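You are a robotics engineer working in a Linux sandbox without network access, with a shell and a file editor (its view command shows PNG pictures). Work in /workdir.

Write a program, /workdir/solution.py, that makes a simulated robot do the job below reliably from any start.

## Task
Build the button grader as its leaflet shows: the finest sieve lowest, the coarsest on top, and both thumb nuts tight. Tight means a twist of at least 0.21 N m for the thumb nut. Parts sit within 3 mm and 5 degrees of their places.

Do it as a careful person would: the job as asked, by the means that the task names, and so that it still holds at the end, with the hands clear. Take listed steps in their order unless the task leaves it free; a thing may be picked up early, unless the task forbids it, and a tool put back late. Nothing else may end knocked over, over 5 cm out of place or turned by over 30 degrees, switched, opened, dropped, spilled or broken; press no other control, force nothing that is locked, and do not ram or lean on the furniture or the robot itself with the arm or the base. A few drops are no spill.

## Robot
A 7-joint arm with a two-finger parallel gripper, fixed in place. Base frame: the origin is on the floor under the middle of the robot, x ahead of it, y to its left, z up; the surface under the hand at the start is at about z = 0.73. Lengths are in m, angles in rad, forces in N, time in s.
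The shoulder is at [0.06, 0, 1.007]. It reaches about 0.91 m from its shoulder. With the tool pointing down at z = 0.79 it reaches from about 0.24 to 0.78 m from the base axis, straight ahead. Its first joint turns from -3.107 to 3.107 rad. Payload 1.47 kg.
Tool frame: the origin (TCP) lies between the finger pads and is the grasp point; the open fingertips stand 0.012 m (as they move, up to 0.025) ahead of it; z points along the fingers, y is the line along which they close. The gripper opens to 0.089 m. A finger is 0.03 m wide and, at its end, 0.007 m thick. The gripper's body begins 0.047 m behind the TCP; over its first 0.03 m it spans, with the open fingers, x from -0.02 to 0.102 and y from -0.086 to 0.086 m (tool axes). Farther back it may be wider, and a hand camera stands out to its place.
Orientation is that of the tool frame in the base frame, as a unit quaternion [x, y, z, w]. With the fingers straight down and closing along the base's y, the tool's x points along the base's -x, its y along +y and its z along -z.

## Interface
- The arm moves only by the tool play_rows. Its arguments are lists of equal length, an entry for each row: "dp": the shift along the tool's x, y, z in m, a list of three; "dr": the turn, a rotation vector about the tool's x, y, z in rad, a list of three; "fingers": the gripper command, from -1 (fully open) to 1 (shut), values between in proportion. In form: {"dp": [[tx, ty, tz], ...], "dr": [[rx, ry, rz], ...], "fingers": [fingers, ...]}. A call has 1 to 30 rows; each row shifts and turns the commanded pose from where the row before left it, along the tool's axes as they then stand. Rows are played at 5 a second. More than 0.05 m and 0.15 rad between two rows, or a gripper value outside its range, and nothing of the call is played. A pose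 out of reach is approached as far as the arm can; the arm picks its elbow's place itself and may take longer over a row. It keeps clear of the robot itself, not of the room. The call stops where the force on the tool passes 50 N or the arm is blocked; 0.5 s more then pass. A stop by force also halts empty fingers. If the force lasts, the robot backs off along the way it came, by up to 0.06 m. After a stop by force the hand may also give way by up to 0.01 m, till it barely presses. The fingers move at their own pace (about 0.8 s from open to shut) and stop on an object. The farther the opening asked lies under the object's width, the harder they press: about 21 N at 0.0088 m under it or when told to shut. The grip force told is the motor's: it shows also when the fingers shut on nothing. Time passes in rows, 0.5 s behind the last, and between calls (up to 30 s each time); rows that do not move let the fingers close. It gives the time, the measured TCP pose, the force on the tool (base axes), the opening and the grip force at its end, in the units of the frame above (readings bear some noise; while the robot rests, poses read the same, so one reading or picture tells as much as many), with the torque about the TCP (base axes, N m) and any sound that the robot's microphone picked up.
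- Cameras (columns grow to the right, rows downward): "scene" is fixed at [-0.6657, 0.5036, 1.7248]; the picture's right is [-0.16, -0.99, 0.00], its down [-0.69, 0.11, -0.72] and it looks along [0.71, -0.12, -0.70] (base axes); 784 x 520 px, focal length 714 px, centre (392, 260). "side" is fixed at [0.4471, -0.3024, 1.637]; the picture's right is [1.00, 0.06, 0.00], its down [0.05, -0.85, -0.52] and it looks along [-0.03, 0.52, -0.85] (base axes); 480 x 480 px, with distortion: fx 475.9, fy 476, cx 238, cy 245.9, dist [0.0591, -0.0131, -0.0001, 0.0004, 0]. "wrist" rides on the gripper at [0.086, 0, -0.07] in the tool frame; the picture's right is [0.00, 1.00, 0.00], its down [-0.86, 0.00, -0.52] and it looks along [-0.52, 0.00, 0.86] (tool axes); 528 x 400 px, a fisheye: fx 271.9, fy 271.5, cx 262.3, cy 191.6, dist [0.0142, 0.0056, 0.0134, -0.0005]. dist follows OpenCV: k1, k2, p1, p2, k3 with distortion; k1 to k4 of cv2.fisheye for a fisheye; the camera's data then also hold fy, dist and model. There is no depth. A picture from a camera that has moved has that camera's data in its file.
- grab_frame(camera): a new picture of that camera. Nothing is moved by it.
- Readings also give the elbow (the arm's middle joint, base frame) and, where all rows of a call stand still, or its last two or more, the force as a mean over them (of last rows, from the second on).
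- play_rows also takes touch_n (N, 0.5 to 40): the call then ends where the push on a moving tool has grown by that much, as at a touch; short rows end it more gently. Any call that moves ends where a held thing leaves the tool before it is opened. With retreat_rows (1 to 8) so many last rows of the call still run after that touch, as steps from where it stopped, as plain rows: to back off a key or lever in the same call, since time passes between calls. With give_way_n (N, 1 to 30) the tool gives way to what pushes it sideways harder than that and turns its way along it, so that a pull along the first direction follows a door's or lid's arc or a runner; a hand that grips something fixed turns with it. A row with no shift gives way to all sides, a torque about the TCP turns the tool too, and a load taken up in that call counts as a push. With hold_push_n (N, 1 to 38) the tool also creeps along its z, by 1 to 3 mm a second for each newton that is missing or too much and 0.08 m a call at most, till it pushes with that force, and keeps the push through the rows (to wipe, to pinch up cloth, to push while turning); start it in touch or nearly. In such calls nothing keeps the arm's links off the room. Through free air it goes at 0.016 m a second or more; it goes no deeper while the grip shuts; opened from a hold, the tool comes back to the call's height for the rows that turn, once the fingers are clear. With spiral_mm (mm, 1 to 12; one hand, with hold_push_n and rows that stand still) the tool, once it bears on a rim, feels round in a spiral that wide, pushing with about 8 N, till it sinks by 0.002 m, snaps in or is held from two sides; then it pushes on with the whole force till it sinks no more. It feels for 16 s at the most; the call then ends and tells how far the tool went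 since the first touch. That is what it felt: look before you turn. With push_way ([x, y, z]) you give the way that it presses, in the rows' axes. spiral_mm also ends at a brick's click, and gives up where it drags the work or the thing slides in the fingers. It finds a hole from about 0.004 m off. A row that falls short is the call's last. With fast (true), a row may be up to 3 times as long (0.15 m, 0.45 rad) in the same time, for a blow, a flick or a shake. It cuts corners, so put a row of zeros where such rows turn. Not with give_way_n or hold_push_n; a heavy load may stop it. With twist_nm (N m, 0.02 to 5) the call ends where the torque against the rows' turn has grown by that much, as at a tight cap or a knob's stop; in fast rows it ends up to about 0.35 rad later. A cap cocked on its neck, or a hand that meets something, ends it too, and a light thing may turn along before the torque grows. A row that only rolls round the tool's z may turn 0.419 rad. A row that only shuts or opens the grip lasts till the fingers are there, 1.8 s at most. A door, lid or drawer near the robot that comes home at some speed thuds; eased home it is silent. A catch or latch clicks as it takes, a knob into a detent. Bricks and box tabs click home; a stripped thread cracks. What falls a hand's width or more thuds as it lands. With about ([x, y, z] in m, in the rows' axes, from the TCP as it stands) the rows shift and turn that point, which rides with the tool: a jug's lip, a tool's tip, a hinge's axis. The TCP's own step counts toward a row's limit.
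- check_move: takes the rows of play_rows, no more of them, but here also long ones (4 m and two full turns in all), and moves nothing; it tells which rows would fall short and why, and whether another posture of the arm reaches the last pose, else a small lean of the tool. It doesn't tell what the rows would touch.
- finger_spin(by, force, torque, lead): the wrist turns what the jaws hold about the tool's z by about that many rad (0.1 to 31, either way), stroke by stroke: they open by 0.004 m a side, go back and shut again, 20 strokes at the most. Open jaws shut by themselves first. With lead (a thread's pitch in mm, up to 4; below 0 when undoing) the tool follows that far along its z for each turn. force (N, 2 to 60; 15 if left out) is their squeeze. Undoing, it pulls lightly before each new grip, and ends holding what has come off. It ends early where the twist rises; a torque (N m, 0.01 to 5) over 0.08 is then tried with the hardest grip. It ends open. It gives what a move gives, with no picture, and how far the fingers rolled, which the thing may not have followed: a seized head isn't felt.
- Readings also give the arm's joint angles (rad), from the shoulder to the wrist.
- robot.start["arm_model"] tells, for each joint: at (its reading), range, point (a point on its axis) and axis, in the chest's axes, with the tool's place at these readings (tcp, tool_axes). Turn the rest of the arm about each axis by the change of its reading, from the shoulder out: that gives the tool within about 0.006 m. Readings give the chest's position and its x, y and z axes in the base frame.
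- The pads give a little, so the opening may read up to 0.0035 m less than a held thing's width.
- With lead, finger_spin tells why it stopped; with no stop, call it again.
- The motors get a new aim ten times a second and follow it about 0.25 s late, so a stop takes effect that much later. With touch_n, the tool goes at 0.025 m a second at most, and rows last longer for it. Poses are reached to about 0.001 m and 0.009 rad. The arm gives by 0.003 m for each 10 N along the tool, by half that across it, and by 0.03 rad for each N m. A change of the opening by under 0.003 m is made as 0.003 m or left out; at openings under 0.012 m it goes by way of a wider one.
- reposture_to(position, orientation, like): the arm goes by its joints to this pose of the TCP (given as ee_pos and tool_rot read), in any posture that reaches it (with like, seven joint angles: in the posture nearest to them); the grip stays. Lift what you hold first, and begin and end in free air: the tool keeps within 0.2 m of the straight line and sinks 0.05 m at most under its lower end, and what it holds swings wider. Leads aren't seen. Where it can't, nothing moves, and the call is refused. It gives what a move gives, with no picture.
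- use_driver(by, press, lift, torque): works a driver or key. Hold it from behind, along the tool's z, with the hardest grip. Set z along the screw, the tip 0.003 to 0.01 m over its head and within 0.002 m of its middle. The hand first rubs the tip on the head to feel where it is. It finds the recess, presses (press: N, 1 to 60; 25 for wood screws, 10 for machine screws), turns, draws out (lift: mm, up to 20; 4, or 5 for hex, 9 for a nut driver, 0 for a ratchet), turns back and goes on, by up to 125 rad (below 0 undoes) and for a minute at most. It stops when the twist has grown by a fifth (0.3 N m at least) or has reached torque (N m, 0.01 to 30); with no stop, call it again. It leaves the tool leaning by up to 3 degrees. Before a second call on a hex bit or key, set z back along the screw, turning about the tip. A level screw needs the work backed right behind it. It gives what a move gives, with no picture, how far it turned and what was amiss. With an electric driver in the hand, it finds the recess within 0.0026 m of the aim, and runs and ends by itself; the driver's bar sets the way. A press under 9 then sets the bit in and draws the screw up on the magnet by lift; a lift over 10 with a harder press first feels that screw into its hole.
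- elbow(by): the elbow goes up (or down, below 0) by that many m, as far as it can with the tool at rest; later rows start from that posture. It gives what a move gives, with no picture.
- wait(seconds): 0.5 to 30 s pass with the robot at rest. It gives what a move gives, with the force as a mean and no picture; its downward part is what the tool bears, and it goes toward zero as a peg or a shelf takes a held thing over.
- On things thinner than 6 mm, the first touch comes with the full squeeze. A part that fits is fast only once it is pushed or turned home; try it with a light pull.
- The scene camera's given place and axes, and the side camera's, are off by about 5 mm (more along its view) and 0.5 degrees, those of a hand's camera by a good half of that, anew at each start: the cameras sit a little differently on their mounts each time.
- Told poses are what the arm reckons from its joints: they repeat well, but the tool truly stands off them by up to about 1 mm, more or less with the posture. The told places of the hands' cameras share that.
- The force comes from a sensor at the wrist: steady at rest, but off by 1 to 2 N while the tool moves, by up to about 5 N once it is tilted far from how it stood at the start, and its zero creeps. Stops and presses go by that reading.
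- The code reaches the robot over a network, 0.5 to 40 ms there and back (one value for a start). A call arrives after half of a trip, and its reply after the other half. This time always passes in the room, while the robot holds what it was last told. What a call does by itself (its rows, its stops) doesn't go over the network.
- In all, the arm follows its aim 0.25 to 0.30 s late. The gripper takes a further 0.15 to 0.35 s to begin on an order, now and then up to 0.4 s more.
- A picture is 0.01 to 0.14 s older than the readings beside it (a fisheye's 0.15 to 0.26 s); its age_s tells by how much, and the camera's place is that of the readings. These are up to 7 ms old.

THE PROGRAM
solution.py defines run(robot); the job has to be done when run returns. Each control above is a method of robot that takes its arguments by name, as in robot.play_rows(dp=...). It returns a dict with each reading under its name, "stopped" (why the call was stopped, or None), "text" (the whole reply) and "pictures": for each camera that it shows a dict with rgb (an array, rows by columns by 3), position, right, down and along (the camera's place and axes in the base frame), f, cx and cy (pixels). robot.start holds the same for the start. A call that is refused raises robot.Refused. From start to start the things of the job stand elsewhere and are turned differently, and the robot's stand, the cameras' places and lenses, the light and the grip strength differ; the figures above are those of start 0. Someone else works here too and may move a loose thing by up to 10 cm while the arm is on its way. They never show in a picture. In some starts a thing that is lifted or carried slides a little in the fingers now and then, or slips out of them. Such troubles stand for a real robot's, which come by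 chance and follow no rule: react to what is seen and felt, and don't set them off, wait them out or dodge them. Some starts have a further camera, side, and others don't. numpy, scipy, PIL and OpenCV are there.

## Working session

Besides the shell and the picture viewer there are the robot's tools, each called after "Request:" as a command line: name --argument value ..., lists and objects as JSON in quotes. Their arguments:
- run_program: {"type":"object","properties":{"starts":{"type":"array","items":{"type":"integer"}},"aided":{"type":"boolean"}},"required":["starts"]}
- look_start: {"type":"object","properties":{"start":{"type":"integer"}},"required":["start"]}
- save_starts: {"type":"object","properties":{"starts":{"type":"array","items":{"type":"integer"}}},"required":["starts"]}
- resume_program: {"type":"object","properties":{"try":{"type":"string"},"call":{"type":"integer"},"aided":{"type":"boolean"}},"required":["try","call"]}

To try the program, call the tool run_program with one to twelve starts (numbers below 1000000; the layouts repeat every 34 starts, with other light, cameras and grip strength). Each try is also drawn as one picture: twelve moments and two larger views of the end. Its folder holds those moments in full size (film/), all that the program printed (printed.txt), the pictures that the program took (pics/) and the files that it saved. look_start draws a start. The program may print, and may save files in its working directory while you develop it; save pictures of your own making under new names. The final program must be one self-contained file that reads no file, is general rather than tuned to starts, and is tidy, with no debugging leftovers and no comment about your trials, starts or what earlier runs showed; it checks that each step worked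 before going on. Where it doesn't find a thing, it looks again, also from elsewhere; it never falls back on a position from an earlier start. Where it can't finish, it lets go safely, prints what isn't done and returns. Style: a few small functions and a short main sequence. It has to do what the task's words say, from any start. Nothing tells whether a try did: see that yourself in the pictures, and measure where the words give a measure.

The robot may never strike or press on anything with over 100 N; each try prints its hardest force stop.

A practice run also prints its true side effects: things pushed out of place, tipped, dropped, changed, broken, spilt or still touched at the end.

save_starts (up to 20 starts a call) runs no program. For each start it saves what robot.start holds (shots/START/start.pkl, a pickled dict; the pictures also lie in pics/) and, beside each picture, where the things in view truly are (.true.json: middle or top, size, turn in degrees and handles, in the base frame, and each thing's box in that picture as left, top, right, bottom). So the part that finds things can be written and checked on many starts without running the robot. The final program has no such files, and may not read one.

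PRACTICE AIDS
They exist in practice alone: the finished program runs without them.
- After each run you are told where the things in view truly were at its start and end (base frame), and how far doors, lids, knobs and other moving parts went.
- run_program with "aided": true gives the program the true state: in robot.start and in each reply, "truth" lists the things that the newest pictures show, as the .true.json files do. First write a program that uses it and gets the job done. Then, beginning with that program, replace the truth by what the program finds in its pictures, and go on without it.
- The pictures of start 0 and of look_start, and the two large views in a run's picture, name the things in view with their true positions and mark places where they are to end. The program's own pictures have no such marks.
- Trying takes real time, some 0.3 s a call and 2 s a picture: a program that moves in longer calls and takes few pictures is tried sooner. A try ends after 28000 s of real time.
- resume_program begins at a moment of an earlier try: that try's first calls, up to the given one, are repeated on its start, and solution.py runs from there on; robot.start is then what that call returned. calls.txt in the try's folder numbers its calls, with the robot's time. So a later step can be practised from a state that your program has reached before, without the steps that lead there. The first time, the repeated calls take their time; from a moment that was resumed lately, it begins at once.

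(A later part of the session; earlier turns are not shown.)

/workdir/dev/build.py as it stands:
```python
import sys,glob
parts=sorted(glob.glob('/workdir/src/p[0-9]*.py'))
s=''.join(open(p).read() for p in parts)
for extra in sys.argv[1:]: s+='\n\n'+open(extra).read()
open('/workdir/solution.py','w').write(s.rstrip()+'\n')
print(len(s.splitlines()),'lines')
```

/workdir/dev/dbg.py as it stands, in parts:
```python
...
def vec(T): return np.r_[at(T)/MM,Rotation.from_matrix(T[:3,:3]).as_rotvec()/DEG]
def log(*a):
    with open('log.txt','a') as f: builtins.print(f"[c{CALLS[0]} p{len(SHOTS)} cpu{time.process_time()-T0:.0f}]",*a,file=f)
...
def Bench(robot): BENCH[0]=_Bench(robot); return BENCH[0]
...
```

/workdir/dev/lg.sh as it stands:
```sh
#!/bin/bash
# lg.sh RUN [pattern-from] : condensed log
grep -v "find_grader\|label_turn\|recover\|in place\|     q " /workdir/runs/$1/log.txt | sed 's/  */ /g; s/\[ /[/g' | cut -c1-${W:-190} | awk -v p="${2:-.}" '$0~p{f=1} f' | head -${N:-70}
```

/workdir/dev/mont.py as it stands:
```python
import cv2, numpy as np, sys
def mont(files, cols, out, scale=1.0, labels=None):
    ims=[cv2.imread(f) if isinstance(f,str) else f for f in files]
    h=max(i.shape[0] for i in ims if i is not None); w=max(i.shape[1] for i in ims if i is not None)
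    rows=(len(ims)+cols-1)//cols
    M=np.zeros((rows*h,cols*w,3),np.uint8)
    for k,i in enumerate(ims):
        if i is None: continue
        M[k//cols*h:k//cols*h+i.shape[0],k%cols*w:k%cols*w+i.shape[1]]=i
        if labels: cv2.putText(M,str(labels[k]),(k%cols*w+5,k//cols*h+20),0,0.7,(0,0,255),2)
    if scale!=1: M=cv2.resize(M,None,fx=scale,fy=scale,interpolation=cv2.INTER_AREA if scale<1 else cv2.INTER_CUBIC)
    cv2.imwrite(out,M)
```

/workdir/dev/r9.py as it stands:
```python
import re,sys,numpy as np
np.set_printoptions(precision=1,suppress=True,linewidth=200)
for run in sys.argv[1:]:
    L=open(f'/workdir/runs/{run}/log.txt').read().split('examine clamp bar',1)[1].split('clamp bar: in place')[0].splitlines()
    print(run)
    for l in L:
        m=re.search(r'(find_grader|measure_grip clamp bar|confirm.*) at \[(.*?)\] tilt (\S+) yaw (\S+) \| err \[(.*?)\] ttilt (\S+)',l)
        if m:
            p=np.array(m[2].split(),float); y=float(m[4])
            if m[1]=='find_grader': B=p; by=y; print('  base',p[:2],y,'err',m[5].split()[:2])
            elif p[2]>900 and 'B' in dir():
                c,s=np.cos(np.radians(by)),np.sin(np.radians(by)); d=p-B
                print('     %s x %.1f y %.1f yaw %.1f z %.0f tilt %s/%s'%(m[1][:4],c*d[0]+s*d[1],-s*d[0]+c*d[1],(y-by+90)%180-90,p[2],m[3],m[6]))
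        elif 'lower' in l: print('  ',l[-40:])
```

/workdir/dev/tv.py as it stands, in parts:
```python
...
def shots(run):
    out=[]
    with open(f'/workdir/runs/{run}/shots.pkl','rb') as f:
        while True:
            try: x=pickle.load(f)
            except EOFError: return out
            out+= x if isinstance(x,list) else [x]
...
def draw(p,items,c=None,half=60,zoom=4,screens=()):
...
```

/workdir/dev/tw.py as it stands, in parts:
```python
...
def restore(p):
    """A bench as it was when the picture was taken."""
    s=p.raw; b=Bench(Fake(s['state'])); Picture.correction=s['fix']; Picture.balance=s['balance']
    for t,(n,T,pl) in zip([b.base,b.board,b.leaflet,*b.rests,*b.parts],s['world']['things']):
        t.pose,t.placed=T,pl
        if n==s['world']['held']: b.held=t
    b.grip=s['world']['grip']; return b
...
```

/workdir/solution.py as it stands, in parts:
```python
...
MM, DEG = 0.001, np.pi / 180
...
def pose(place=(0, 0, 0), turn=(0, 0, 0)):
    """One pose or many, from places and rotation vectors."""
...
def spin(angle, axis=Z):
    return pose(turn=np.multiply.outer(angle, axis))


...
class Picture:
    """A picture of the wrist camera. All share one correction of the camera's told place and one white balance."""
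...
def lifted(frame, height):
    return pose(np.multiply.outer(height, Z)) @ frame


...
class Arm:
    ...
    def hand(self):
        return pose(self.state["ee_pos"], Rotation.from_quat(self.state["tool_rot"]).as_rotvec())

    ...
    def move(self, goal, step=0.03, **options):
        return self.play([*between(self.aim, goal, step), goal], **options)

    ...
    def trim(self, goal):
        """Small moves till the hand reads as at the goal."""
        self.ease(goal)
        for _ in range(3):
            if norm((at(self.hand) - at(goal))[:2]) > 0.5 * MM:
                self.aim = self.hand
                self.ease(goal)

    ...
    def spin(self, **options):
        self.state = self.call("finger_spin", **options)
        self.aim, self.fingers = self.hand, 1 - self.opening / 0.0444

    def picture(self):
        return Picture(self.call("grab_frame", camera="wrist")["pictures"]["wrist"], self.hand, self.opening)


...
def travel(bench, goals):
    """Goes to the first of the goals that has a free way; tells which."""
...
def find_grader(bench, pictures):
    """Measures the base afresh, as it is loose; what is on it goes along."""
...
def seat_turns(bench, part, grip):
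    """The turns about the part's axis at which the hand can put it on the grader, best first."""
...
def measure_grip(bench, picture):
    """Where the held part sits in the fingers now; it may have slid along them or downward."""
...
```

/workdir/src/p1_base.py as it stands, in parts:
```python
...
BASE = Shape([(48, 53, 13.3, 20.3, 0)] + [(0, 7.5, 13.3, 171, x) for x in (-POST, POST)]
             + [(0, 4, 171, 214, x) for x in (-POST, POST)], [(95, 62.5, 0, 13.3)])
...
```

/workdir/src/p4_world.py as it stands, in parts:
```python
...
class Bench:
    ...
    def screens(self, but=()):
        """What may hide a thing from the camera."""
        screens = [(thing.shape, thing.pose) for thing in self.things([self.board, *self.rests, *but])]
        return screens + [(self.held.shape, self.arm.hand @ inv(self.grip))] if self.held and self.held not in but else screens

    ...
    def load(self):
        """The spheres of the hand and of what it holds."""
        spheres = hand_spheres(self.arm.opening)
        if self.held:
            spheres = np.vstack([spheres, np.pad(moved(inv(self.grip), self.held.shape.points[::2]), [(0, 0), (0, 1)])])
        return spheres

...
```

```bash
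cd /workdir/dev; python r9.py 022_start11 022_start19 022_start20 016_start2 016_start24 016_start26; cat tv.py; cat ../runs/022_start11/printed.txt
```

```text
022_start11
  base [531.3 389.7] -45.8 err ['1.3', '0.7']
     meas x -0.1 y 0.4 yaw 0.3 z 961 tilt 0.2/0
     meas x 1.4 y 0.3 yaw -0.2 z 961 tilt 0.4/0
     meas x -0.7 y 0.1 yaw -0.1 z 961 tilt 0.2/1
     meas x 1.3 y 1.6 yaw 0.4 z 962 tilt 0.3/0
     meas x -0.8 y -1.5 yaw 0.0 z 960 tilt 0.1/0
     meas x -0.9 y 1.5 yaw -0.2 z 962 tilt 0.1/0
     meas x 0.2 y -1.4 yaw -0.1 z 960 tilt 0.4/1
     meas x 3.0 y 0.7 yaw 0.4 z 962 tilt 0.4/0
     meas x -1.0 y -0.0 yaw -0.2 z 961 tilt 0.2/0
     meas x 0.7 y 3.0 yaw -0.2 z 962 tilt 0.3/0
     meas x -1.6 y -2.2 yaw -0.1 z 961 tilt 0.1/0
     meas x -1.8 y 2.3 yaw -0.1 z 961 tilt 0.2/0
     meas x 1.4 y -1.9 yaw 0.5 z 936 tilt 0.3/1
   ower TROUBLE it doesn't go onto its seat
     meas x 0.2 y -29.9 yaw 0.2 z 974 tilt 0.3/0
  base [530.7 388.8] -45.3 err ['0.7', '-0.2']
   [c460 p103 cpu78] lower 
  base [530.6 388.4] -45.1 err ['0.6', '-0.6']
     conf x 0.6 y -0.1 yaw -0.1 z 918 tilt 0.0/0
022_start19
     meas x 196.9 y -281.1 yaw -45.0 z 974 tilt 0.0/1
  base [500.5  49.6] -89.8 err ['0.5', '-0.4']
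     meas x 0.1 y 0.3 yaw -0.3 z 936 tilt 0.2/1
     meas x 0.3 y 0.5 yaw -0.2 z 955 tilt 0.6/4
     meas x -1.3 y 0.7 yaw 0.2 z 961 tilt 0.2/0
     meas x 1.0 y 0.7 yaw 0.2 z 960 tilt 0.6/1
     meas x -1.3 y -0.4 yaw 0.2 z 961 tilt 0.4/0
     meas x -1.1 y 0.6 yaw -0.3 z 936 tilt 0.5/0
     meas x 0.5 y -1.3 yaw -0.3 z 958 tilt 1.1/4
     meas x 2.0 y 0.7 yaw 0.0 z 964 tilt 1.4/3
     meas x -0.9 y -0.2 yaw 0.0 z 962 tilt 1.0/2
     meas x 0.9 y 3.2 yaw 0.0 z 962 tilt 0.1/1
     meas x -1.7 y -2.4 yaw 0.0 z 962 tilt 0.2/1
     meas x -1.5 y 1.4 yaw 0.0 z 962 tilt 0.1/1
     meas x 1.3 y -1.3 yaw -0.2 z 958 tilt 0.3/1
   ower TROUBLE it doesn't go onto its seat
     meas x 0.3 y -30.4 yaw 0.1 z 973 tilt 0.1/1
  base [499.9  49.8] -89.9 err ['-0.1', '-0.2']
   [c414 p93 cpu73] lower 
  base [500.1  49.9] -89.8 err ['0.1', '-0.1']
     conf x -0.6 y 0.0 yaw -0.3 z 918 tilt 0.0/0
022_start20
     meas x 100.3 y 20.2 yaw -0.2 z 974 tilt 0.0/0
  base [550.3 -49.8] -89.8 err ['0.3', '0.2']
     meas x 0.7 y 0.5 yaw 0.2 z 961 tilt 0.1/0
     meas x 1.5 y 0.8 yaw 0.2 z 961 tilt 0.2/0
     meas x -0.9 y -0.6 yaw -0.3 z 946 tilt 0.3/0
     meas x 0.0 y 0.6 yaw -0.3 z 960 tilt 0.3/1
   [c337 p81 cpu71] lower 
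  base [550.2 -49.4] -89.9 err ['0.2', '0.6']
     conf x 0.5 y 0.3 yaw -0.2 z 918 tilt 0.0/0
016_start2
     meas x -452.6 y -75.5 yaw 45.6 z 974 tilt 0.3/0
  base [494.2 424.2] -44.6 err ['-0.8', '0.2']
     meas x -0.4 y 0.4 yaw 0.2 z 936 tilt 0.7/1
   [c293 p75 cpu54] lower 
  base [494.2 424.2] -45.3 err ['-0.8', '0.2']
     conf x -0.2 y 0.4 yaw 0.9 z 918 tilt 0.0/0
016_start24
     meas x 50.4 y -28.7 yaw 0.7 z 973 tilt 0.4/1
  base [530.4 388.5] -44.8 err ['0.4', '-0.5']
     meas x 0.0 y 0.6 yaw 0.1 z 936 tilt 0.4/0
   [c311 p82 cpu56] lower 
  base [530.2 388.2] -45.1 err ['0.2', '-0.8']
     conf x 0.3 y 0.7 yaw 0.3 z 918 tilt 0.0/0
016_start26
     meas x 50.3 y -129.0 yaw 0.1 z 973 tilt 0.5/0
  base [495.2 283.5] -45.0 err ['0.2', '0.5']
     meas x 0.4 y 0.4 yaw 0.1 z 935 tilt 0.9/0
     meas x 0.6 y -0.4 yaw 0.0 z 924 tilt 1.5/3
   [c672 p114 cpu85] lower 
  base [494.9 283.1] -45.1 err ['-0.1', '0.1']
     conf x 1.3 y 0.9 yaw 0.1 z 919 tilt 0.0/0
import sys,pickle,time,glob,json
exec(open('/workdir/src/p1_base.py').read()); exec(open('/workdir/src/p2_vision.py').read())
from mont import mont
np.set_printoptions(suppress=True,linewidth=220,precision=2)
def handpose(st): return pose(st['ee_pos'],Rotation.from_quat(st['tool_rot']).as_rotvec())
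def shots(run):
    out=[]
    with open(f'/workdir/runs/{run}/shots.pkl','rb') as f:
        while True:
            try: x=pickle.load(f)
            except EOFError: return out
            out+= x if isinstance(x,list) else [x]
def load(run):
    out=[]
    for s in shots(run):
        if 'wrist' not in s['pictures']: continue
        p=Picture(s['pictures']['wrist'],handpose(s['state']),s['state']['width']); p.tag=s.get('tag'); p.truth=s.get('truth',[]); p.raw=s; out.append(p)
    return out
def tpose(x): return pose(x['centre'],Z*x['yaw']*DEG)
def draw(p,items,c=None,half=60,zoom=4,screens=()):
    im=np.clip(p.lens['rgb'][:,:,::-1]*1.25,0,255).astype(np.uint8); o=np.zeros(2)
    im=(im*(0.6+0.4*p.free[...,None])).astype(np.uint8)
    if c is not None:
        o=np.round(p.project(np.array([c]))[0])-half; M=np.float32([[1,0,-o[0]],[0,1,-o[1]]]); im=cv2.warpAffine(im,M,(2*half,2*half))
    im=cv2.resize(im,None,fx=zoom,fy=zoom,interpolation=cv2.INTER_CUBIC)
    for shape,T in items:
        _,uv,n,l=(a[0] for a in p.trace(shape,T[None],screens))
        for q,k in zip(uv[l>0],n[l>0]):
            q=(q-o+.5)*zoom-.5; t=k[::-1]*[1,-1]*2
            cv2.line(im,tuple(np.int32((q-t)*16)),tuple(np.int32((q+t)*16)),(255,0,255),1,cv2.LINE_AA,4)
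    return im
def vec(T): return np.r_[at(T)/MM,Rotation.from_matrix(T[:3,:3]).as_rotvec()/DEG]
RUNS=['010_start%d'%s for s in (22,26,23,24,10,13)]
FLAT=np.array([15*MM,15*MM,0,0,0,8*DEG])
def find_truth(P,name):
    for p in P:
        for x in p.truth:
            if x['name']==name: return x
def calib(P,cal=None):
    Picture.correction=np.eye(4)
    x=find_truth(P,'grader base'); T=pose(np.array(x['centre'])*[1,1,0]+Z*.739,Z*x['yaw']*DEG)
    cal=cal or [p for p in P if p.tag in('cal','over')]
    for reach in (6,3,2,1.5): T=polish([(BASE,np.eye(4))],T,FLAT,cal,reach=reach,calibrate=True)
    return T
import collections
class Resid:
    def __init__(s): s.A=collections.defaultdict(list)
    def add(s,shape,T,pics,screens=(),reach=1.5):
        for p in pics:
            pts,uv,n,l=(a[0] for a in p.trace(shape,T[None],screens)); ok=l>.3
            if not ok.any(): continue
            nf=len(shape.points); miss,tr=edge_offsets(p,uv[ok],n[ok],reach)
            for i,m,t in zip(np.flatnonzero(ok),miss,tr):
                q=pts[i]; key=None
                for bore,rad,z0,z1,x in shape.tubes:
                    r=np.hypot(q[0]-x,q[1])
                    if min(abs(r-bore),abs(r-rad))<1e-5 and z0-1e-6<=q[2]<=z1+1e-6: key=('c',round(r/MM,1),round(q[2]/MM,1) if i<nf else 'side'); out=np.array([q[0]-x,q[1],0])/r
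                if key is None:
                    st=np.abs(shape.steps[i]).argmax()
                    if st==2: continue
                    key=('box','xy'[1-st],round(q[2]/MM,1)); out=np.eye(3)[1-st]*np.sign(q[1-st])
                J=(p.project(np.array([q+out*MM,q+Z*MM]),T)-uv[i])@n[i]
                s.A[key].append([*J,m,t])
    def show(s):
        for k in sorted(s.A,key=str):
            a=np.array(s.A[k]); x=np.zeros(2)
            for _ in range(8):
                w=a[:,3]/(1+((a[:,2]-a[:,:2]@x)/.5)**2)**2; x=np.linalg.solve((a[:,:2].T*w)@a[:,:2]+np.eye(2)*.5,(a[:,:2].T*w)@a[:,2])
            print(k,'n',len(a),'trust',a[:,3].mean().round(2),'dr,dz',x,'sd',np.sqrt(np.sum(a[:,3]*(a[:,2]-a[:,:2]@x)**2)/a[:,3].sum()).round(2))
KIND={'catch pan':(PAN,'white'),'spacer collar':(COLLAR,'white'),'thumb nut':(NUT,'brass'),'sieve cover':(COVER,'black'),'clamp bar':(BAR,None),**{c+' sieve':(SIEVE,c) for c in('blue','green','yellow','orange','red')}}
def balance(P,T):
    p=[p for p in P if p.tag=='cal'][2]; g=moved(T,grid(np.arange(-.4,.4,.02),np.arange(-.2,.1,.02),[0])); uv=p.project(g)[None]
    ref=np.median(sample(p.rgb,uv)[sample(p.free,uv)>.5],0); Picture.balance=ref.mean()/ref
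def tilt(T): return np.degrees(np.arccos(np.clip(T[2,2],-1,1)))
def groups(P):
    out=[]
    for p in P:
        if p.tag in KIND:
            xs=[x for x in p.truth if x['name']==p.tag]
            if not xs: continue
            x=min(xs,key=lambda x:norm(p.project(np.array([x['centre']]))[0]-[262,130])+1000*abs(norm((at(p.camera)-x['centre'])[:2])-.1))
            if out and out[-1][0]['centre']==x['centre']: out[-1][1].append(p)
            else: out.append((x,[p]))
    return out
clamp bar: it doesn't go onto its seat
placed 12 calls 626 pics 137 cpu 109 t 1232.0
```

```bash
cd /workdir/dev; N=90 ./lg.sh 022_start11 "examine clamp bar"
```

```text
[c343 p82 cpu72] examine clamp bar at [421.1 279.2 758.1] tilt 0.0 yaw -45.1 | err [0.1 0.2 0.1] ttilt 0 tyaw -45.0
[c350 p83 cpu72] play 5 stop: None pos [420.4 278.9 779.1] F [0.1 0. -0.9] Mz -0.010 w 45.6 t 532.9 
[c351 p83 cpu72] close_on clamp bar at [420.5 278.7 758.6] tilt 0.2 yaw -44.9 | err [-0.5 -0.3 0.6] ttilt 0 tyaw -45.0 part-in-hand [0.1 -0. 20.6] lean 0.0 w 26.0 hand lean 0
[c353 p84 cpu73] measure_grip clamp bar at [420.2 278.5 799. ] tilt 0.1 yaw -45.0 | err [0.2 -0.5 1. ] ttilt 0 tyaw -45.0 part-in-hand [0.3 -0.1 20.2] lean 0.0 w 26.0
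[c356 p85 cpu73] measure_grip clamp bar at [509.2 367.8 973.9] tilt 0.0 yaw -45.0 | err [0.2 -0.2 0.9] ttilt 0 tyaw -45.0 part-in-hand [0.3 -0.2 19.6] lean 0.2 w 26.0
[c361 p85 cpu74] play 3 stop: row 3: TOUCH pos [531.8 390.3 981.1] F [0. -0.2 -2.5] Mz -0.010 w 26.0 t 547.4 
[c362 p86 cpu74] measure_grip clamp bar at [531.5 390.1 961.3] tilt 0.2 yaw -45.5 | err [-0.5 0.1 1.3] ttilt 0 tyaw -45.0 part-in-hand [-0.1 0.2 19.8] lean 0.2 w 26.0
[c365 p86 cpu74] play 3 stop: row 3: TOUCH pos [532.5 389.1 980.7] F [0. 0. -2.5] Mz -0.020 w 26.0 t 550.5 
[c366 p87 cpu74] measure_grip clamp bar at [532.5 388.9 961.2] tilt 0.4 yaw -46.0 | err [-0.5 -0.1 1.2] ttilt 0 tyaw -46.0 part-in-hand [0.1 0.1 19.5] lean 0.1 w 26.0
[c370 p87 cpu74] play 3 stop: row 3: TOUCH pos [530.8 390.5 980.4] F [0.1 -0.5 -2.5] Mz -0.020 w 26.0 t 554.7 
[c371 p88 cpu74] measure_grip clamp bar at [530.9 390.3 960.7] tilt 0.2 yaw -45.9 | err [-0.1 -0.7 1.7] ttilt 1 tyaw -46.0 part-in-hand [0.2 0.1 19.7] lean 0.1 w 26.0
[c375 p88 cpu74] play 3 stop: row 3: TOUCH pos [533.1 390.2 981.3] F [0. -0.2 -2.4] Mz -0.020 w 26.0 t 558.6 
[c376 p89 cpu74] measure_grip clamp bar at [533.3 389.9 961.6] tilt 0.3 yaw -45.4 | err [0.3 -0.1 1.6] ttilt 0 tyaw -45.0 part-in-hand [0.3 -0. 19.7] lean 0.1 w 26.0
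[c379 p89 cpu74] play 3 stop: row 4: TOUCH pos [529.7 389.5 979.5] F [-0.1 -0.5 -2.8] Mz -0.020 w 26.0 t 561.8 
[c380 p90 cpu74] measure_grip clamp bar at [529.7 389.2 959.8] tilt 0.1 yaw -45.8 | err [-0.3 -0.8 1.8] ttilt 0 tyaw -46.0 part-in-hand [0.2 0.2 19.7] lean 0.1 w 26.0
[c383 p90 cpu74] play 3 stop: row 3: TOUCH pos [531.7 391.6 981.3] F [-0.1 -0.4 -2.2] Mz -0.030 w 26.0 t 564.9 
[c384 p91 cpu74] measure_grip clamp bar at [531.7 391.4 961.9] tilt 0.1 yaw -46.0 | err [-0.3 -0.6 1.9] ttilt 0 tyaw -46.0 part-in-hand [0.2 0.1 19.4] lean 0.2 w 26.0
[c390 p91 cpu74] play 3 stop: row 3: TOUCH pos [530.8 388.6 979.5] F [-0.1 0. -2.4] Mz -0.010 w 26.0 t 570.9 
[c391 p92 cpu75] measure_grip clamp bar at [530.4 388.6 959.8] tilt 0.4 yaw -45.9 | err [-0.6 -0.4 1.8] ttilt 1 tyaw -46.0 part-in-hand [-0.1 0.2 19.7] lean 0.2 w 26.0
[c397 p92 cpu75] play 3 stop: row 3: TOUCH pos [533.9 388. 981. ] F [0.3 -0.2 -2.5] Mz -0.030 w 26.0 t 576.7 
[c398 p93 cpu75] measure_grip clamp bar at [533.9 388. 961.5] tilt 0.4 yaw -45.4 | err [-0.1 -0. 1.5] ttilt 0 tyaw -45.0 part-in-hand [-0. -0.1 19.5] lean 0.2 w 26.0
[c402 p93 cpu75] play 3 stop: row 3: TOUCH pos [530.4 390.7 980.8] F [0.4 -0.7 -0.6] Mz -0.040 w 26.0 t 581.0 
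[c403 p94 cpu75] measure_grip clamp bar at [530.6 390.4 961.1] tilt 0.2 yaw -46.0 | err [0.6 -0.6 1.1] ttilt 0 tyaw -46.0 part-in-hand [0.4 0. 19.7] lean 0.4 w 26.0
[c409 p94 cpu75] play 3 stop: row 3: TOUCH pos [533.8 391.2 981.3] F [0.2 0. -2.7] Mz -0.020 w 26.0 t 586.9 
[c410 p95 cpu75] measure_grip clamp bar at [533.9 391.3 961.8] tilt 0.3 yaw -46.0 | err [-0.1 0.3 1.8] ttilt 0 tyaw -46.0 part-in-hand [0. -0.2 19.5] lean 0.4 w 26.0
[c416 p95 cpu75] play 3 stop: row 3: TOUCH pos [528.4 389.6 981.1] F [0. -0.3 -2.5] Mz -0.020 w 26.0 t 593.0 
[c417 p96 cpu75] measure_grip clamp bar at [528.6 389.3 961.1] tilt 0.1 yaw -45.9 | err [0.6 -0.7 1.1] ttilt 0 tyaw -46.0 part-in-hand [0.4 -0.1 20. ] lean 0.5 w 26.0
[c421 p96 cpu75] play 3 stop: row 3: TOUCH pos [531.7 392.8 981.3] F [-0.3 -0.2 -0.3] Mz -0.040 w 26.0 t 597.0 
[c422 p97 cpu75] measure_grip clamp bar at [531.7 392.6 961.2] tilt 0.2 yaw -45.9 | err [-0.3 -0.4 1.2] ttilt 0 tyaw -46.0 part-in-hand [0.2 0. 20.1] lean 0.5 w 26.0
[c426 p97 cpu75] play 3 stop: row 12: TOUCH pos [531.1 387.8 956.3] F [0.2 -0.1 -2. ] Mz -0.010 w 26.0 t 603.0 
[c427 p98 cpu75] measure_grip clamp bar at [530.9 387.4 936.5] tilt 0.3 yaw -45.3 | err [-0.1 -0.6 1.5] ttilt 1 tyaw -45.0 part-in-hand [0.3 0.2 19.8] lean 0.5 w 26.0
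[c428 p98 cpu75] play 6 stop: row 4: TOUCH pos [530.5 388. 952.2] F [0.5 0. -2.5] Mz 0.010 w 26.0 t 604.5 
[c429 p98 cpu75] play 10 stop: row 6: TOUCH pos [530.1 388.2 949.4] F [0.3 1.3 -1.4] Mz 0.080 w 26.0 t 606.2 
[c430 p98 cpu75] lower TROUBLE it doesn't go onto its seat
[c430 p98 cpu75] PRINT clamp bar: it doesn't go onto its seat
[c433 p98 cpu76] play 3 stop: row 6: TOUCH pos [303.7 544. 773.2] F [0.1 -0.2 -2.7] Mz -0.020 w 26.0 t 615.9 
[c436 p98 cpu76] set_down 
[c442 p100 cpu77] examine clamp bar at [303.9 544.7 746. ] tilt 0.0 yaw 59.6 | err [0.9 -0.3 0. ] ttilt 0 tyaw 60.0
[c444 p100 cpu77] repo stop: None pos [228.7 502.1 871.5] F [0. -0.4 -0.8] Mz -0.020 w 56.3 t 633.9 
[c450 p101 cpu77] play 5 stop: None pos [303.9 544.1 767. ] F [0.1 -0.4 -0.9] Mz -0.010 w 46.5 t 642.0 
[c451 p101 cpu77] close_on clamp bar at [303.7 543.4 746.9] tilt 0.1 yaw 59.8 | err [0.7 -1.6 0.9] ttilt 0 tyaw 60.0 part-in-hand [-0.8 -0. 20.4] lean 0.0 w 26.0 hand lean 0
[c453 p102 cpu77] measure_grip clamp bar at [303.6 543.4 787.6] tilt 0.4 yaw 59.8 | err [-0.4 -0.6 1.6] ttilt 0 tyaw 60.0 part-in-hand [-0.1 -0.1 19.6] lean 0.3 w 26.0
[c457 p103 cpu77] measure_grip clamp bar at [510. 368.7 973.7] tilt 0.3 yaw -45.6 | err [-0. -0.3 0.7] ttilt 0 tyaw -46.0 part-in-hand [0.1 0. 19.7] lean 0.1 w 26.0
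[c460 p103 cpu78] play 3 stop: row 17: TOUCH pos [530.5 388.2 938.1] F [-0.1 0. -2.2] Mz -0.020 w 26.0 t 663.3 
[c460 p103 cpu78] lower 
[c464 p104 cpu79] confirm clamp bar True off [0.6 -0.1 1.4 0. 0. -0.1] at [530.9 387.9 918.4] tilt 0.0 yaw -45.2 | err [-0.1 -1.1 1.4] ttilt 0 tyaw -45.0
[c474 p107 cpu80] examine right collar at [758.9 44.4 747. ] tilt 0.0 yaw 120.1 | err [-0.1 -0.6 0. ] ttilt 0 tyaw 16.0
[c481 p108 cpu83] play 5 stop: None pos [759.3 44.4 767.9] F [0. -0.4 -0.9] Mz -0.010 w 42.3 t 697.0 
[c482 p108 cpu83] close_on right collar at [758.9 44.3 747.9] tilt 0.1 yaw 120.2 | err [-0.1 -0.7 0.9] ttilt 0 tyaw 16.0 part-in-hand [-0.3 -0. 20.1] lean 0.0 w 21.3 hand lean 0
[c484 p109 cpu83] measure_grip right collar at [758.6 43.8 787.4] tilt 0.4 yaw 117.5 | err [-0.4 -0.2 0.4] ttilt 0 tyaw 16.0 part-in-hand [-0.7 0.1 20.5] lean 0.3 w 21.3
[c487 p110 cpu83] measure_grip right collar at [584.1 336.6 974.8] tilt 1.7 yaw 148.4 | err [0.1 -0.4 1.8] ttilt 0 tyaw 49.0 part-in-hand [-0.4 -0.1 19.5] lean 1.7 w 21.3
[c491 p110 cpu84] play 3 stop: row 13: TOUCH pos [582.2 336.8 953.3] F [0. -0.4 -0.5] Mz -0.010 w 21.3 t 714.4 
[c491 p110 cpu84] lower 
[c495 p111 cpu85] confirm right collar True off [-0.1 0.3 1.8 -0. -0. -165.1] at [582.6 336.3 933.8] tilt 0.0 yaw 149.8 | err [0.6 0.3 1.8] ttilt 0 tyaw 50.0
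[c504 p114 cpu86] examine left collar at [825.4 262.9 743.1] tilt 28.5 yaw 45.7 | err [-0.6 -1.1 1.1] ttilt 30 tyaw -162.0
[c506 p114 cpu87] repo stop: None pos [755.7 318. 819.9] F [0.2 -0.1 -1.1] Mz -0.010 w 52.4 t 731.0 
[c512 p115 cpu87] play 5 stop: None pos [821.7 268. 767. ] F [-0.2 -0.2 -0.6] Mz 0.000 w 42.3 t 737.4 
[c513 p115 cpu87] close_on left collar at [825.3 263.3 742.9] tilt 28.3 yaw 46.0 | err [-0.7 -0.7 0.9] ttilt 30 tyaw -162.0 part-in-hand [-8.6 -0. 23.1] lean 50.0 w 22.1 hand lean 28
[c515 p116 cpu87] measure_grip left collar at [825.4 261.9 782.3] tilt 28.0 yaw 44.9 | err [-0.6 -0.1 0.3] ttilt 30 tyaw -162.0 part-in-hand [-8.3 0.1 23.4] lean 49.6 w 22.1
[c518 p116 cpu87] play 3 stop: row 8: TOUCH pos [547.3 158.3 768.6] F [-0.3 -0.2 -0.2] Mz 0.010 w 22.1 t 748.6 
[c521 p116 cpu87] set_down 
[c525 p117 cpu87] repo stop: None pos [494.5 118.4 838. ] F [-0.2 -0.1 -0.8] Mz -0.020 w 36.1 t 758.1 
[c531 p119 cpu88] examine left collar at [559.2 161.9 747. ] tilt 0.0 yaw -90.7 | err [-0.8 -0.1 0. ] ttilt 0 tyaw -159.0
[c538 p120 cpu93] play 5 stop: None pos [560.2 161. 767.4] F [0. -0.4 -0.8] Mz -0.020 w 42.0 t 782.0 
[c539 p120 cpu93] close_on left collar at [560. 160.8 747.5] tilt 0.2 yaw -90.7 | err [0. -1.2 0.5] ttilt 0 tyaw -159.0 part-in-hand [-0.1 0. 19.9] lean 0.0 w 21.6 hand lean 0
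[c541 p121 cpu93] measure_grip left collar at [559.7 161.3 787.2] tilt 0.5 yaw -89.3 | err [-0.3 0.3 1.2] ttilt 0 tyaw -159.0 part-in-hand [-0.1 -0.1 19.4] lean 0.6 w 21.6
[c544 p122 cpu94] measure_grip left collar at [478. 440.1 973.2] tilt 0.3 yaw -73.2 | err [0. -0.9 1.2] ttilt 1 tyaw -145.0 part-in-hand [-0.2 0.1 19.3] lean 0.4 w 21.6
[c547 p122 cpu94] play 3 stop: row 13: TOUCH pos [477.7 440.9 952.4] F [-0.1 -0.6 0. ] Mz -0.010 w 21.6 t 797.4 
[c547 p122 cpu94] lower 
[c551 p123 cpu96] confirm left collar True off [-0.5 0. 1.1 0. 0. -30.1] at [477.9 440.9 933.1] tilt 0.0 yaw -75.2 | err [-0.1 -0.1 1.1] ttilt 0 tyaw -147.0
[c560 p126 cpu98] examine right thumb nut at [706.4 62.6 749. ] tilt 0.0 yaw -120.0 | err [0.4 -0.4 0. ] ttilt 0 tyaw 118.0
[c567 p127 cpu99] play 5 stop: None pos [707. 62.6 768.2] F [0. -0.6 -0.7] Mz -0.020 w 49.6 t 829.2 
[c568 p127 cpu99] close_on right thumb nut at [706.6 62.6 749.6] tilt 0.1 yaw -119.9 | err [0.6 -0.4 0.6] ttilt 0 tyaw 118.0 part-in-hand [-0.4 0. 18.7] lean 0.0 w 30.0 hand lean 0
[c570 p128 cpu100] measure_grip right thumb nut at [706.5 62.5 789.1] tilt 2.8 yaw -119.8 | err [-0.5 -0.5 0.1] ttilt 0 tyaw 118.0 part-in-hand [-0.5 0.2 18.8] lean 2.8 w 30.0
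[c573 p129 cpu100] measure_grip right thumb nut at [582.7 334.6 975.1] tilt 1.9 yaw -89.9 | err [-0.3 -0.4 0.1] ttilt 3 tyaw 148.0 part-in-hand [-1.2 -0.3 19.2] lean 0.9 w 30.0
[c578 p129 cpu101] play 3 stop: row 5: TOUCH pos [583.4 336.8 976.7] F [-0.4 -0.5 0. ] Mz -0.030 w 30.0 t 846.9 
[c578 p129 cpu101] lower 
[c584 p129 cpu101] fing stop: None pos [582.7 336.5 974.9] F [-0.3 -0.3 -0.8] Mz -0.030 w 45.1 t 917.5 
[c585 p129 cpu101] fing stop: None pos [582.9 336.3 971.6] F [-0.3 -0.1 -0.6] Mz -0.020 w 45.1 t 980.5 
[c586 p129 cpu101] fing stop: the twist at the wrist rose to the torque asked for pos [582.9 336.5 971.3] F [-0.1 -0.3 -0.5] Mz -0.020 w 45.6 t 1016.5 
[c586 p129 cpu101] tighten 
[c590 p130 cpu102] confirm right thumb nut True off [0.8 0.5 0.8 0. 0. 68.2] at [583.4 335.4 950.8] tilt 0.0 yaw 23.0 | err [0.4 -1.6 0.8] ttilt 0 tyaw 128.0
[c599 p133 cpu105] examine left thumb nut at [648.7 155.3 749. ] tilt 0.0 yaw 0.2 | err [-0.3 -0.7 0. ] ttilt 0 tyaw 52.0
[c606 p134 cpu107] play 5 stop: None pos [649. 154.8 769.4] F [-0.3 -0.3 -0.5] Mz -0.030 w 49.6 t 1047.5 
[c607 p134 cpu107] close_on left thumb nut at [649.6 155.1 750. ] tilt 0.1 yaw 0.3 | err [0.6 -0.9 1. ] ttilt 0 tyaw 52.0 part-in-hand [0.7 -0. 19.5] lean 0.0 w 29.7 hand lean 0
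[c609 p135 cpu107] measure_grip left thumb nut at [648.9 154.5 788.7] tilt 1.2 yaw 2.5 | err [-1.1 -0.5 -0.3] ttilt 1 tyaw 53.0 part-in-hand [-0.2 -0.3 20.8] lean 1.1 w 29.7
[c612 p136 cpu107] measure_grip left thumb nut at [477.8 440.9 977. ] tilt 2.4 yaw 30.9 | err [-0.2 -0.1 0. ] ttilt 1 tyaw 80.0 part-in-hand [-0. -0.1 19.9] lean 2.0 w 29.7
[c614 p136 cpu108] play 3 stop: row 5: TOUCH pos [478.5 440.4 977.8] F [-0.3 -0.4 -0.5] Mz -0.050 w 29.7 t 1061.4 
[c614 p136 cpu108] lower 
[c619 p136 cpu108] fing stop: None pos [477.8 440.5 975.6] F [-0.2 -0.1 -0.8] Mz -0.040 w 44.5 t 1130.5 
```

```bash
cd /workdir/dev; cat > s1.py <<'E'
from tw import *
P=load('022_start11')
ims=[]
for k in (84,85,102):
    p=P[k]; b=restore(p)
    ims.append(draw(p,[(BASE,b.base.pose)],zoom=2,screens=b.screens([b.base])))
ims.append(cv2.resize(P[84].lens['rgb'][:,:,::-1],None,fx=2,fy=2,interpolation=cv2.INTER_CUBIC))
cv2.imwrite('a.png',np.vstack([np.hstack(ims[:2]),np.hstack(ims[2:])]))
E
python s1.py
```

```text
(no output)
```

View /workdir/dev/a.png

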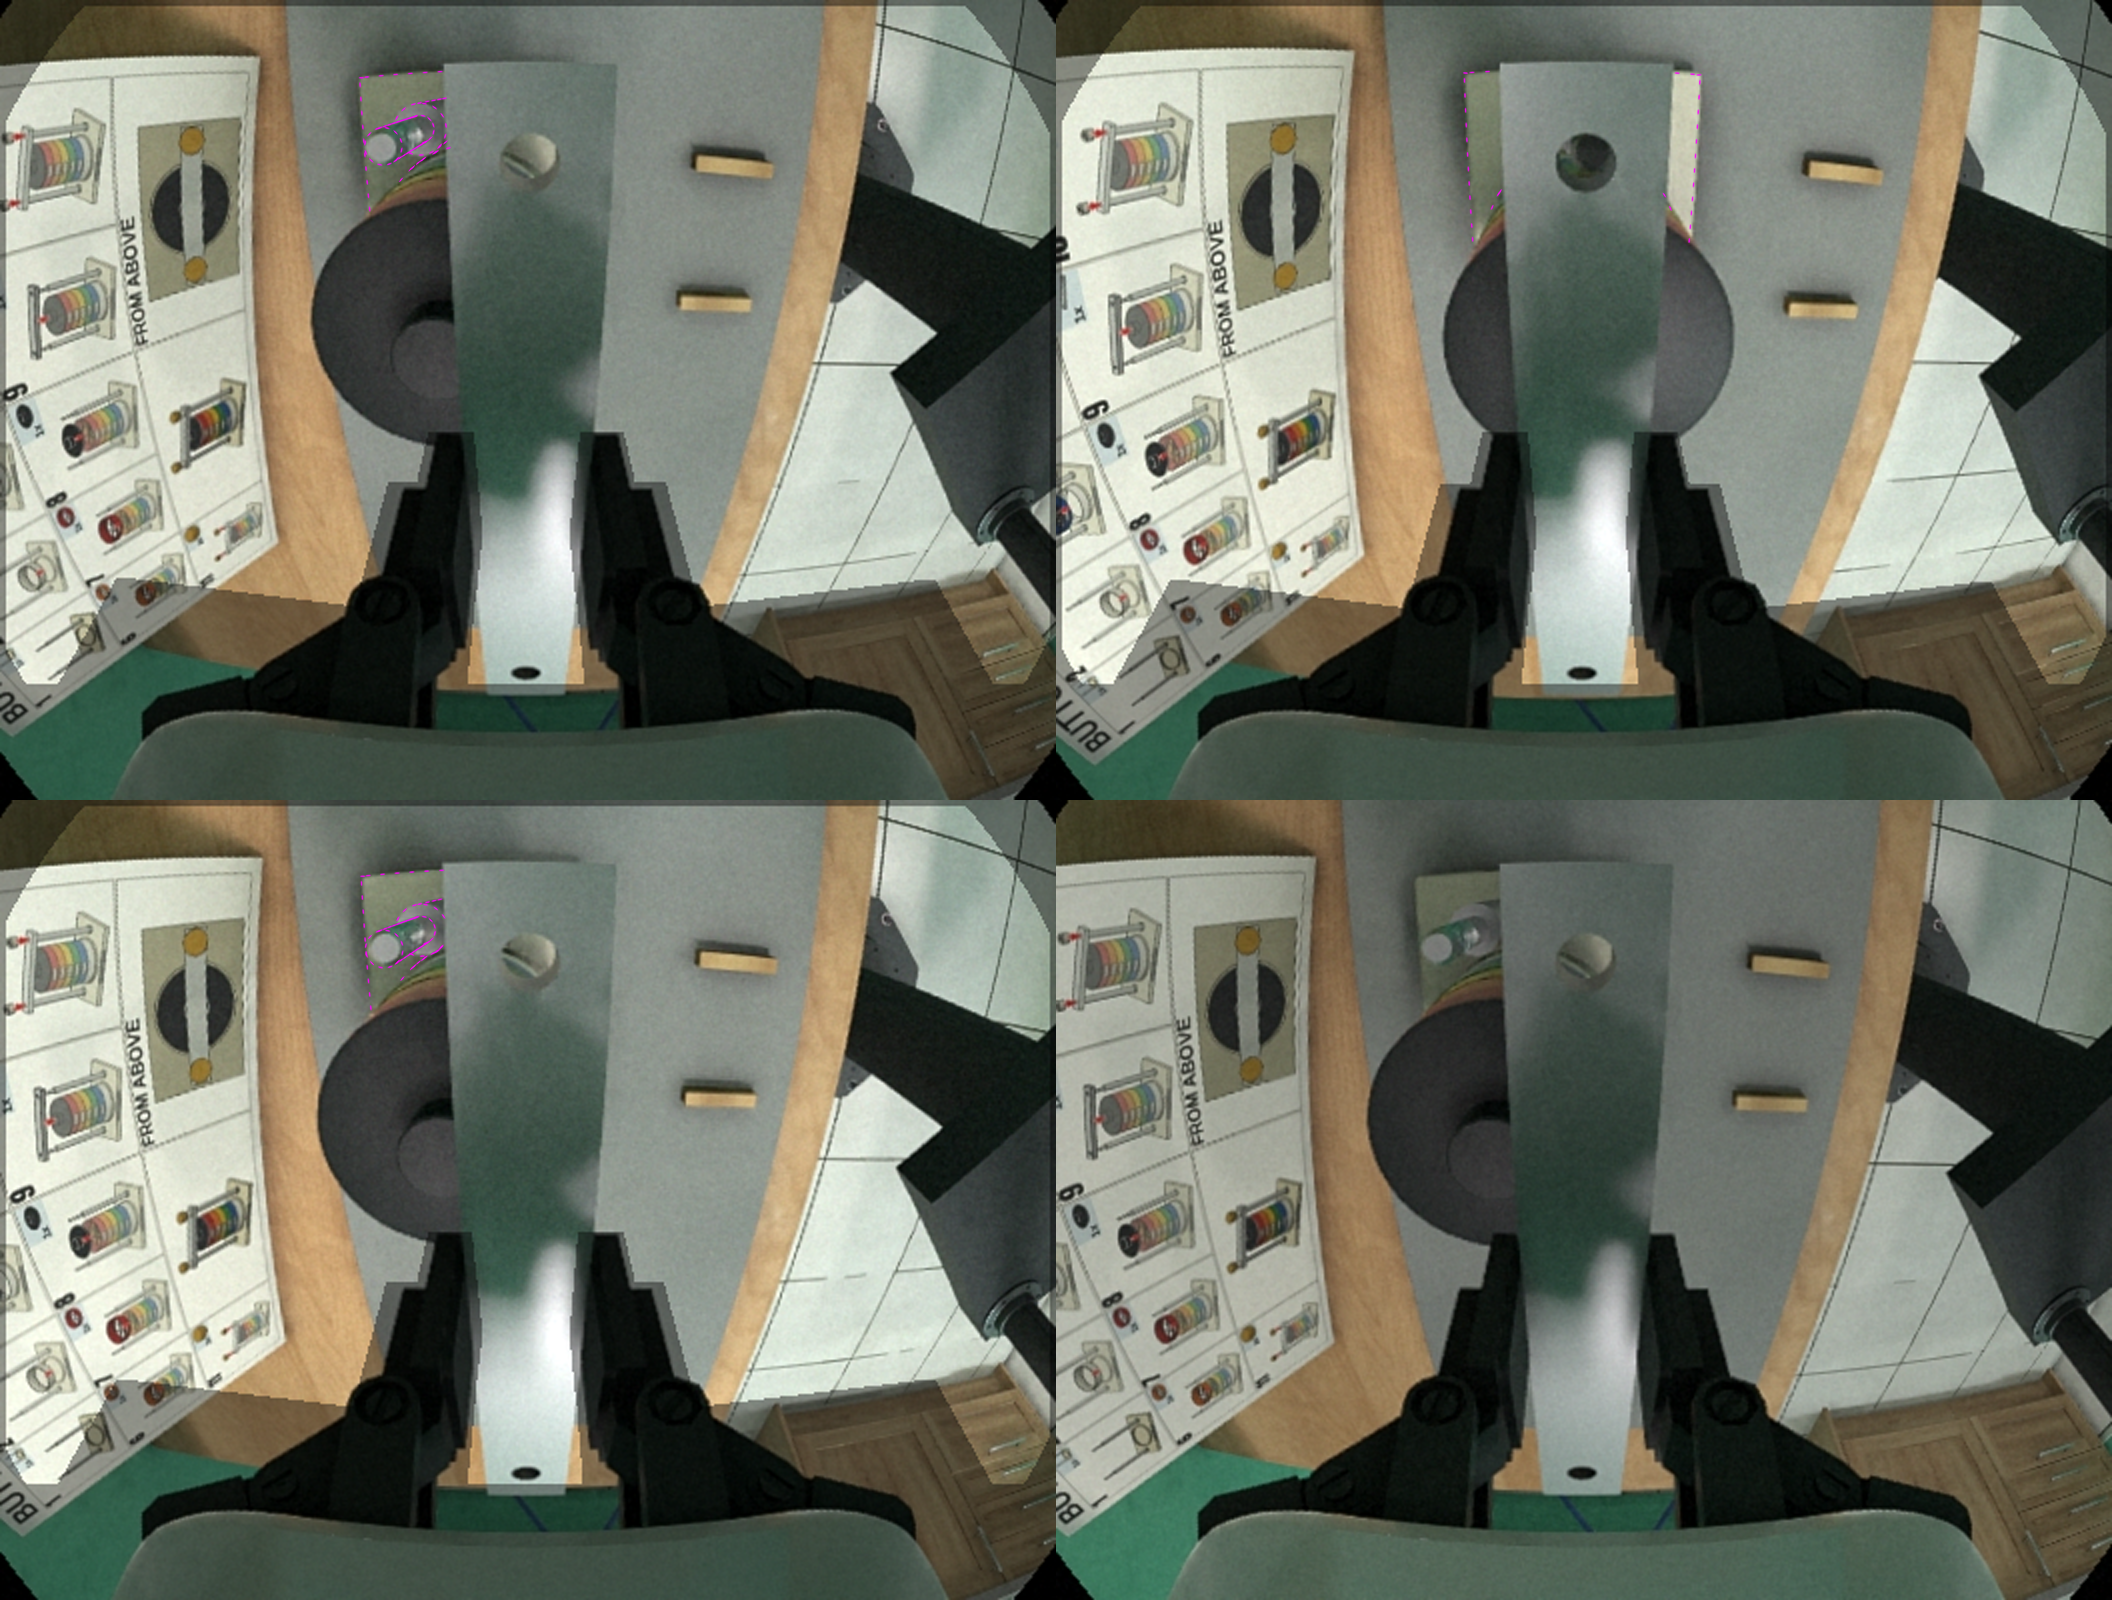

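```bash
cd /workdir/dev; cat probe.py | head -60; diff <(sed -n '/^import pickle/,$p' ../runs/023_start19/solution.py) dbg.py | head -70; sed -n 348,362p ../runs/022_start11/calls.txt | cut -c1-200
```

```text
def run(robot):
    arm=Arm(robot); stud=np.array([0.4414,0.3366,0.953])
    arm.move(lifted(arm.aim,1.05-arm.aim[2,3]))
    for w,pts in ((0.005,[(0,16),(0,22),(0,28),(0,34),(0,40),(0,46),(0,52),(0,56),(20,12),(20,25),(20,50),(20,58),(33,0),(37,0),(35,30),(35,50),(28,50),(-20,50),(-20,10)]),(0.05,[(0,38),(0,44),(0,50),(0,56),(0,62),(0,68),(0,74),(0,80),(0,0),(18,45),(18,60)]),(0.0888,[(0,58),(0,66),(0,74),(0,82),(0,90)])):
        arm.grip(w); print('\nw',arm.opening)
        for x,y in pts:
            H=tool(-45*DEG,0,stud)@pose([-x*MM,-y*MM,0])
            arm.move(lifted(H,.04),.04)
            r=arm.move(lifted(H,-.1),.005,touch_n=2.5)
            print((x,y),'-' if r else '%.0f'%((arm.hand[2,3]-.953)/MM),end='; ')
            arm.move(lifted(arm.aim,.993-arm.aim[2,3]),.04)
0a1,68
> import pickle,time,sys,traceback,builtins
> np.set_printoptions(suppress=True,linewidth=220,precision=1)
> SHOTS=[]; TAG=['']; TRUTH={'last':[]}; CALLS=[0]; BENCH=[None]; T0=time.process_time()
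> def vec(T): return np.r_[at(T)/MM,Rotation.from_matrix(T[:3,:3]).as_rotvec()/DEG]
> def log(*a):
>     with open('log.txt','a') as f: builtins.print(f"[c{CALLS[0]} p{len(SHOTS)} cpu{time.process_time()-T0:.0f}]",*a,file=f)
> def print(*a):
>     log('PRINT',*a)
>     if 'in place' not in str(a[0]): builtins.print(*a)
> def _picture(self):
>     g=self.robot.grab_frame(camera='wrist'); g['tag']=TAG[0] or sys._getframe(1).f_code.co_name; g['state']={k:v for k,v in self.state.items() if k not in('pictures','truth')}
>     g['fix']=Picture.correction; g['balance']=Picture.balance; b=BENCH[0]
>     if b: g['world']={'things':[(t.name,t.pose,t.placed) for t in [b.base,b.board,b.leaflet,*b.rests,*b.parts]],'held':b.held.name if b.held else None,'grip':b.grip}
>     with open('shots.pkl','ab') as f: pickle.dump(g,f)
>     SHOTS.append(g['tag'])
>     p=Picture(g['pictures']['wrist'],self.hand,self.opening); p.truth=g.get('truth',[]); p.number=len(SHOTS)-1; TRUTH['last']=p.truth
>     return p
> Arm.picture=_picture
> class Spy:
>     def __init__(s,r): s.r=r; s.start=r.start; s.Refused=r.Refused
>     def __getattr__(s,n):
>         f=getattr(s.r,n)
>         def g(**k):
>             o=f(**k); CALLS[0]+=1
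>             if n=='check_move':
>                 if o.get('would fall short'): log('  short',str(o.get('would fall short'))[:150])
>             elif n!='grab_frame' and (o.get('stopped') or k.get('touch_n',6)!=6 or 'hold_push_n' in k or n!='play_rows' or 'twist_nm' in k):
>                 log('  ',n[:4],k.get('touch_n',''),'stop:',str(o.get('stopped')).replace('the force on the tool changed by as much as was asked','TOUCH').split('; the commanded')[0].replace('stopped in ',''),'pos',np.array(o['ee_pos'])/MM,'F',np.array(o['ft_force']),'Mz %.3f'%o['moment'][2],'w %.1f'%(o['width']/MM),'t',o['time_s'],o.get('sound',''))
>             return o
>         return g
> def tname(p): return {'cover':'sieve cover','base':'grader base'}.get(p.name,'spacer collar' if p.shape is COLLAR else 'thumb nut' if p.shape is NUT else p.name)
> def err(part,T):
>     if T is None: return 'None'
>     xs=[x for x in TRUTH['last'] if x['name']==tname(part)]
>     s=f"at {at(T)/MM} tilt {tilt(T)/DEG:.1f} yaw {np.arctan2(level(T)[1,0],level(T)[0,0])/DEG:.1f}"
>     if not xs: return s
>     x=min(xs,key=lambda x:norm(at(T)-x['centre']))
>     return s+f" | err {(at(T)-x['centre'])/MM} ttilt {x.get('tilt')} tyaw {x['yaw']}"
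> def spy(name,after):
>     f=globals().get(name)
>     if f is None: return
>     def g(*a,**k):
>         try: r=f(*a,**k)
>         except Trouble as e: log(name,'TROUBLE',e); raise
>         log(name,after(r,*a)); return r
>     globals()[name]=g
> def _held(b): return f"{b.held.name} {err(b.held,b.arm.hand@inv(b.grip))} part-in-hand {vec(pose(at(inv(b.grip))))[:3]} lean {180-tilt(b.grip)/DEG:.1f} w {b.arm.opening/MM:.1f}"
> def _off(b,p):
>     return '' if p.pose is None else vec(inv(b.base.pose@p.seat)@p.pose)
> spy('calibrate',lambda r,b:f"fix {vec(Picture.correction)} leaflet {b.leaflet.pose is not None}")
> spy('survey',lambda r,b,*a:'\n'+'\n'.join(f"      {p.name} {err(p,p.pose)}" for p in b.parts if not p.placed))
> spy('examine',lambda r,b,p,*a:f"{p.name} {err(p,p.pose)}")
> spy('close_on',lambda r,b,*a:_held(b)+f" hand lean {180-tilt(b.arm.hand)/DEG:.0f}")
> spy('measure_grip',lambda r,b,*a:_held(b))
> spy('find_grader',lambda r,b,*a:err(b.base,b.base.pose))
> spy('confirm',lambda r,b,p,*a:f"{p.name} {r} off {_off(b,p)} {err(p,p.pose)}")
> spy('set_down',lambda r,*a:''); spy('lower',lambda r,*a:''); spy('tighten',lambda r,*a:''); spy('recover',lambda r,*a:'')
> spy('label_turn',lambda r,*a:r)
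> _q=quality
> def quality(shape,colour,*a,**k):
>     r=_q(shape,colour,*a,**k); log('     q',sys._getframe(1).f_code.co_name,colour,'%.2f'%r); return r
> _Bench=Bench
> def Bench(robot): BENCH[0]=_Bench(robot); return BENCH[0]
> _run=run
> def run(robot):
>     try: _run(Spy(robot))
>     except Exception: log(traceback.format_exc()); builtins.print(traceback.format_exc()[-900:])
>     b=BENCH[0]; builtins.print('placed',sum(p.placed for p in b.parts),'calls',CALLS[0],'pics',len(SHOTS),'cpu %.0f'%(time.process_time()-T0),'t',b.arm.state['time_s'])
348 529.9 s play_rows
349 531.0 s play_rows
350 532.9 s play_rows
351 534.6 s play_rows
352 537.2 s play_rows
353 537.2 s grab_frame
354 537.4 s check_move
355 540.5 s play_rows
356 540.5 s grab_frame
357 543.6 s play_rows
358 544.5 s play_rows
359 545.4 s play_rows
360 546.3 s play_rows
361 547.4 s play_rows
362 547.5 s grab_frame
```

```bash
cd /workdir/dev; cat > mkres.py <<'E'
"""mkres.py RUN PIC body.py : solution.py that restores the bench as it was at that picture and runs body(bench)."""
import sys,subprocess
from tv import *
run,k,body=sys.argv[1],int(sys.argv[2]),sys.argv[3]
s=shots(run)[k]; L=lambda T:None if T is None else np.array(T).tolist()
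w=s['world']
open('res_tmp.py','w').write(f'''
def restored(robot):
    b=Bench(robot); Picture.correction=np.array({L(s['fix'])}); Picture.balance=np.float32({L(s['balance'])})
    for t,(n,T,pl) in zip([b.base,b.board,b.leaflet,*b.rests,*b.parts],{[(n,L(T),pl) for n,T,pl in w['things']]}):
        t.pose,t.placed=None if T is None else np.array(T),pl
        if n=={w['held']!r}: b.held=t; b.arm.fingers=1.0; b.grip=np.array({L(w['grip'])})
    return b
'''+open(body).read()+'''
def run(robot): body(restored(robot))
''')
subprocess.run(['python','build.py','res_tmp.py','dbg.py'])
E
cat > b1.py <<'E'
def body(b):
    arm,part=b.arm,b.held; B0=b.base.pose.copy(); pics=[]
    for front in (0.13,0.1,0.07,0.05,0.03,0,-0.03,-0.06):
        travel(b,[B0@pose([0,-front,part.entry+0.014])@part.seat@spin(TURN)@b.grip]) if False else None
        turn=seat_turns(b,part,b.grip)[0]
        travel(b,[B0@pose([0,-front,part.entry+0.014])@part.seat@spin(turn)@b.grip])
        p=arm.picture(); measure_grip(b,p); find_grader(b,[p]); pics.append(p)
    find_grader(b,[pics[1],pics[4],pics[-1]])
    seat=b.base.pose@part.seat@spin(turn); rim=part.entry
    for x,y,yaw in [(0,0,0),(.5,0,0),(-.5,0,0),(1,0,0),(-1,0,0),(1.5,0,0),(-1.5,0,0),(0,.5,0),(0,-.5,0),(0,1,0),(0,-1,0),(0,1.5,0),(0,-1.5,0),(0,0,.4),(0,0,-.4),(0,0,.8),(0,0,-.8)]:
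        goal=lifted(seat@pose([x*MM,y*MM,0],Z*yaw*DEG),rim+4*MM)@b.grip
        arm.trim(goal)
        before=vec(inv(seat)@arm.hand@inv(b.grip))
        arm.move(lifted(arm.aim,-0.012),0.003,touch_n=3)
        log('TRY',x,y,yaw,'before',before.round(2).tolist(),'after',vec(inv(seat)@arm.hand@inv(b.grip)).round(2).tolist())
        arm.picture()
        arm.move(lifted(arm.aim,goal[2,3]-arm.aim[2,3]),0.005)
    p=arm.picture(); measure_grip(b,p); find_grader(b,[p])
E
python mkres.py 022_start11 83 b1.py
```

```text
1258 lines
```

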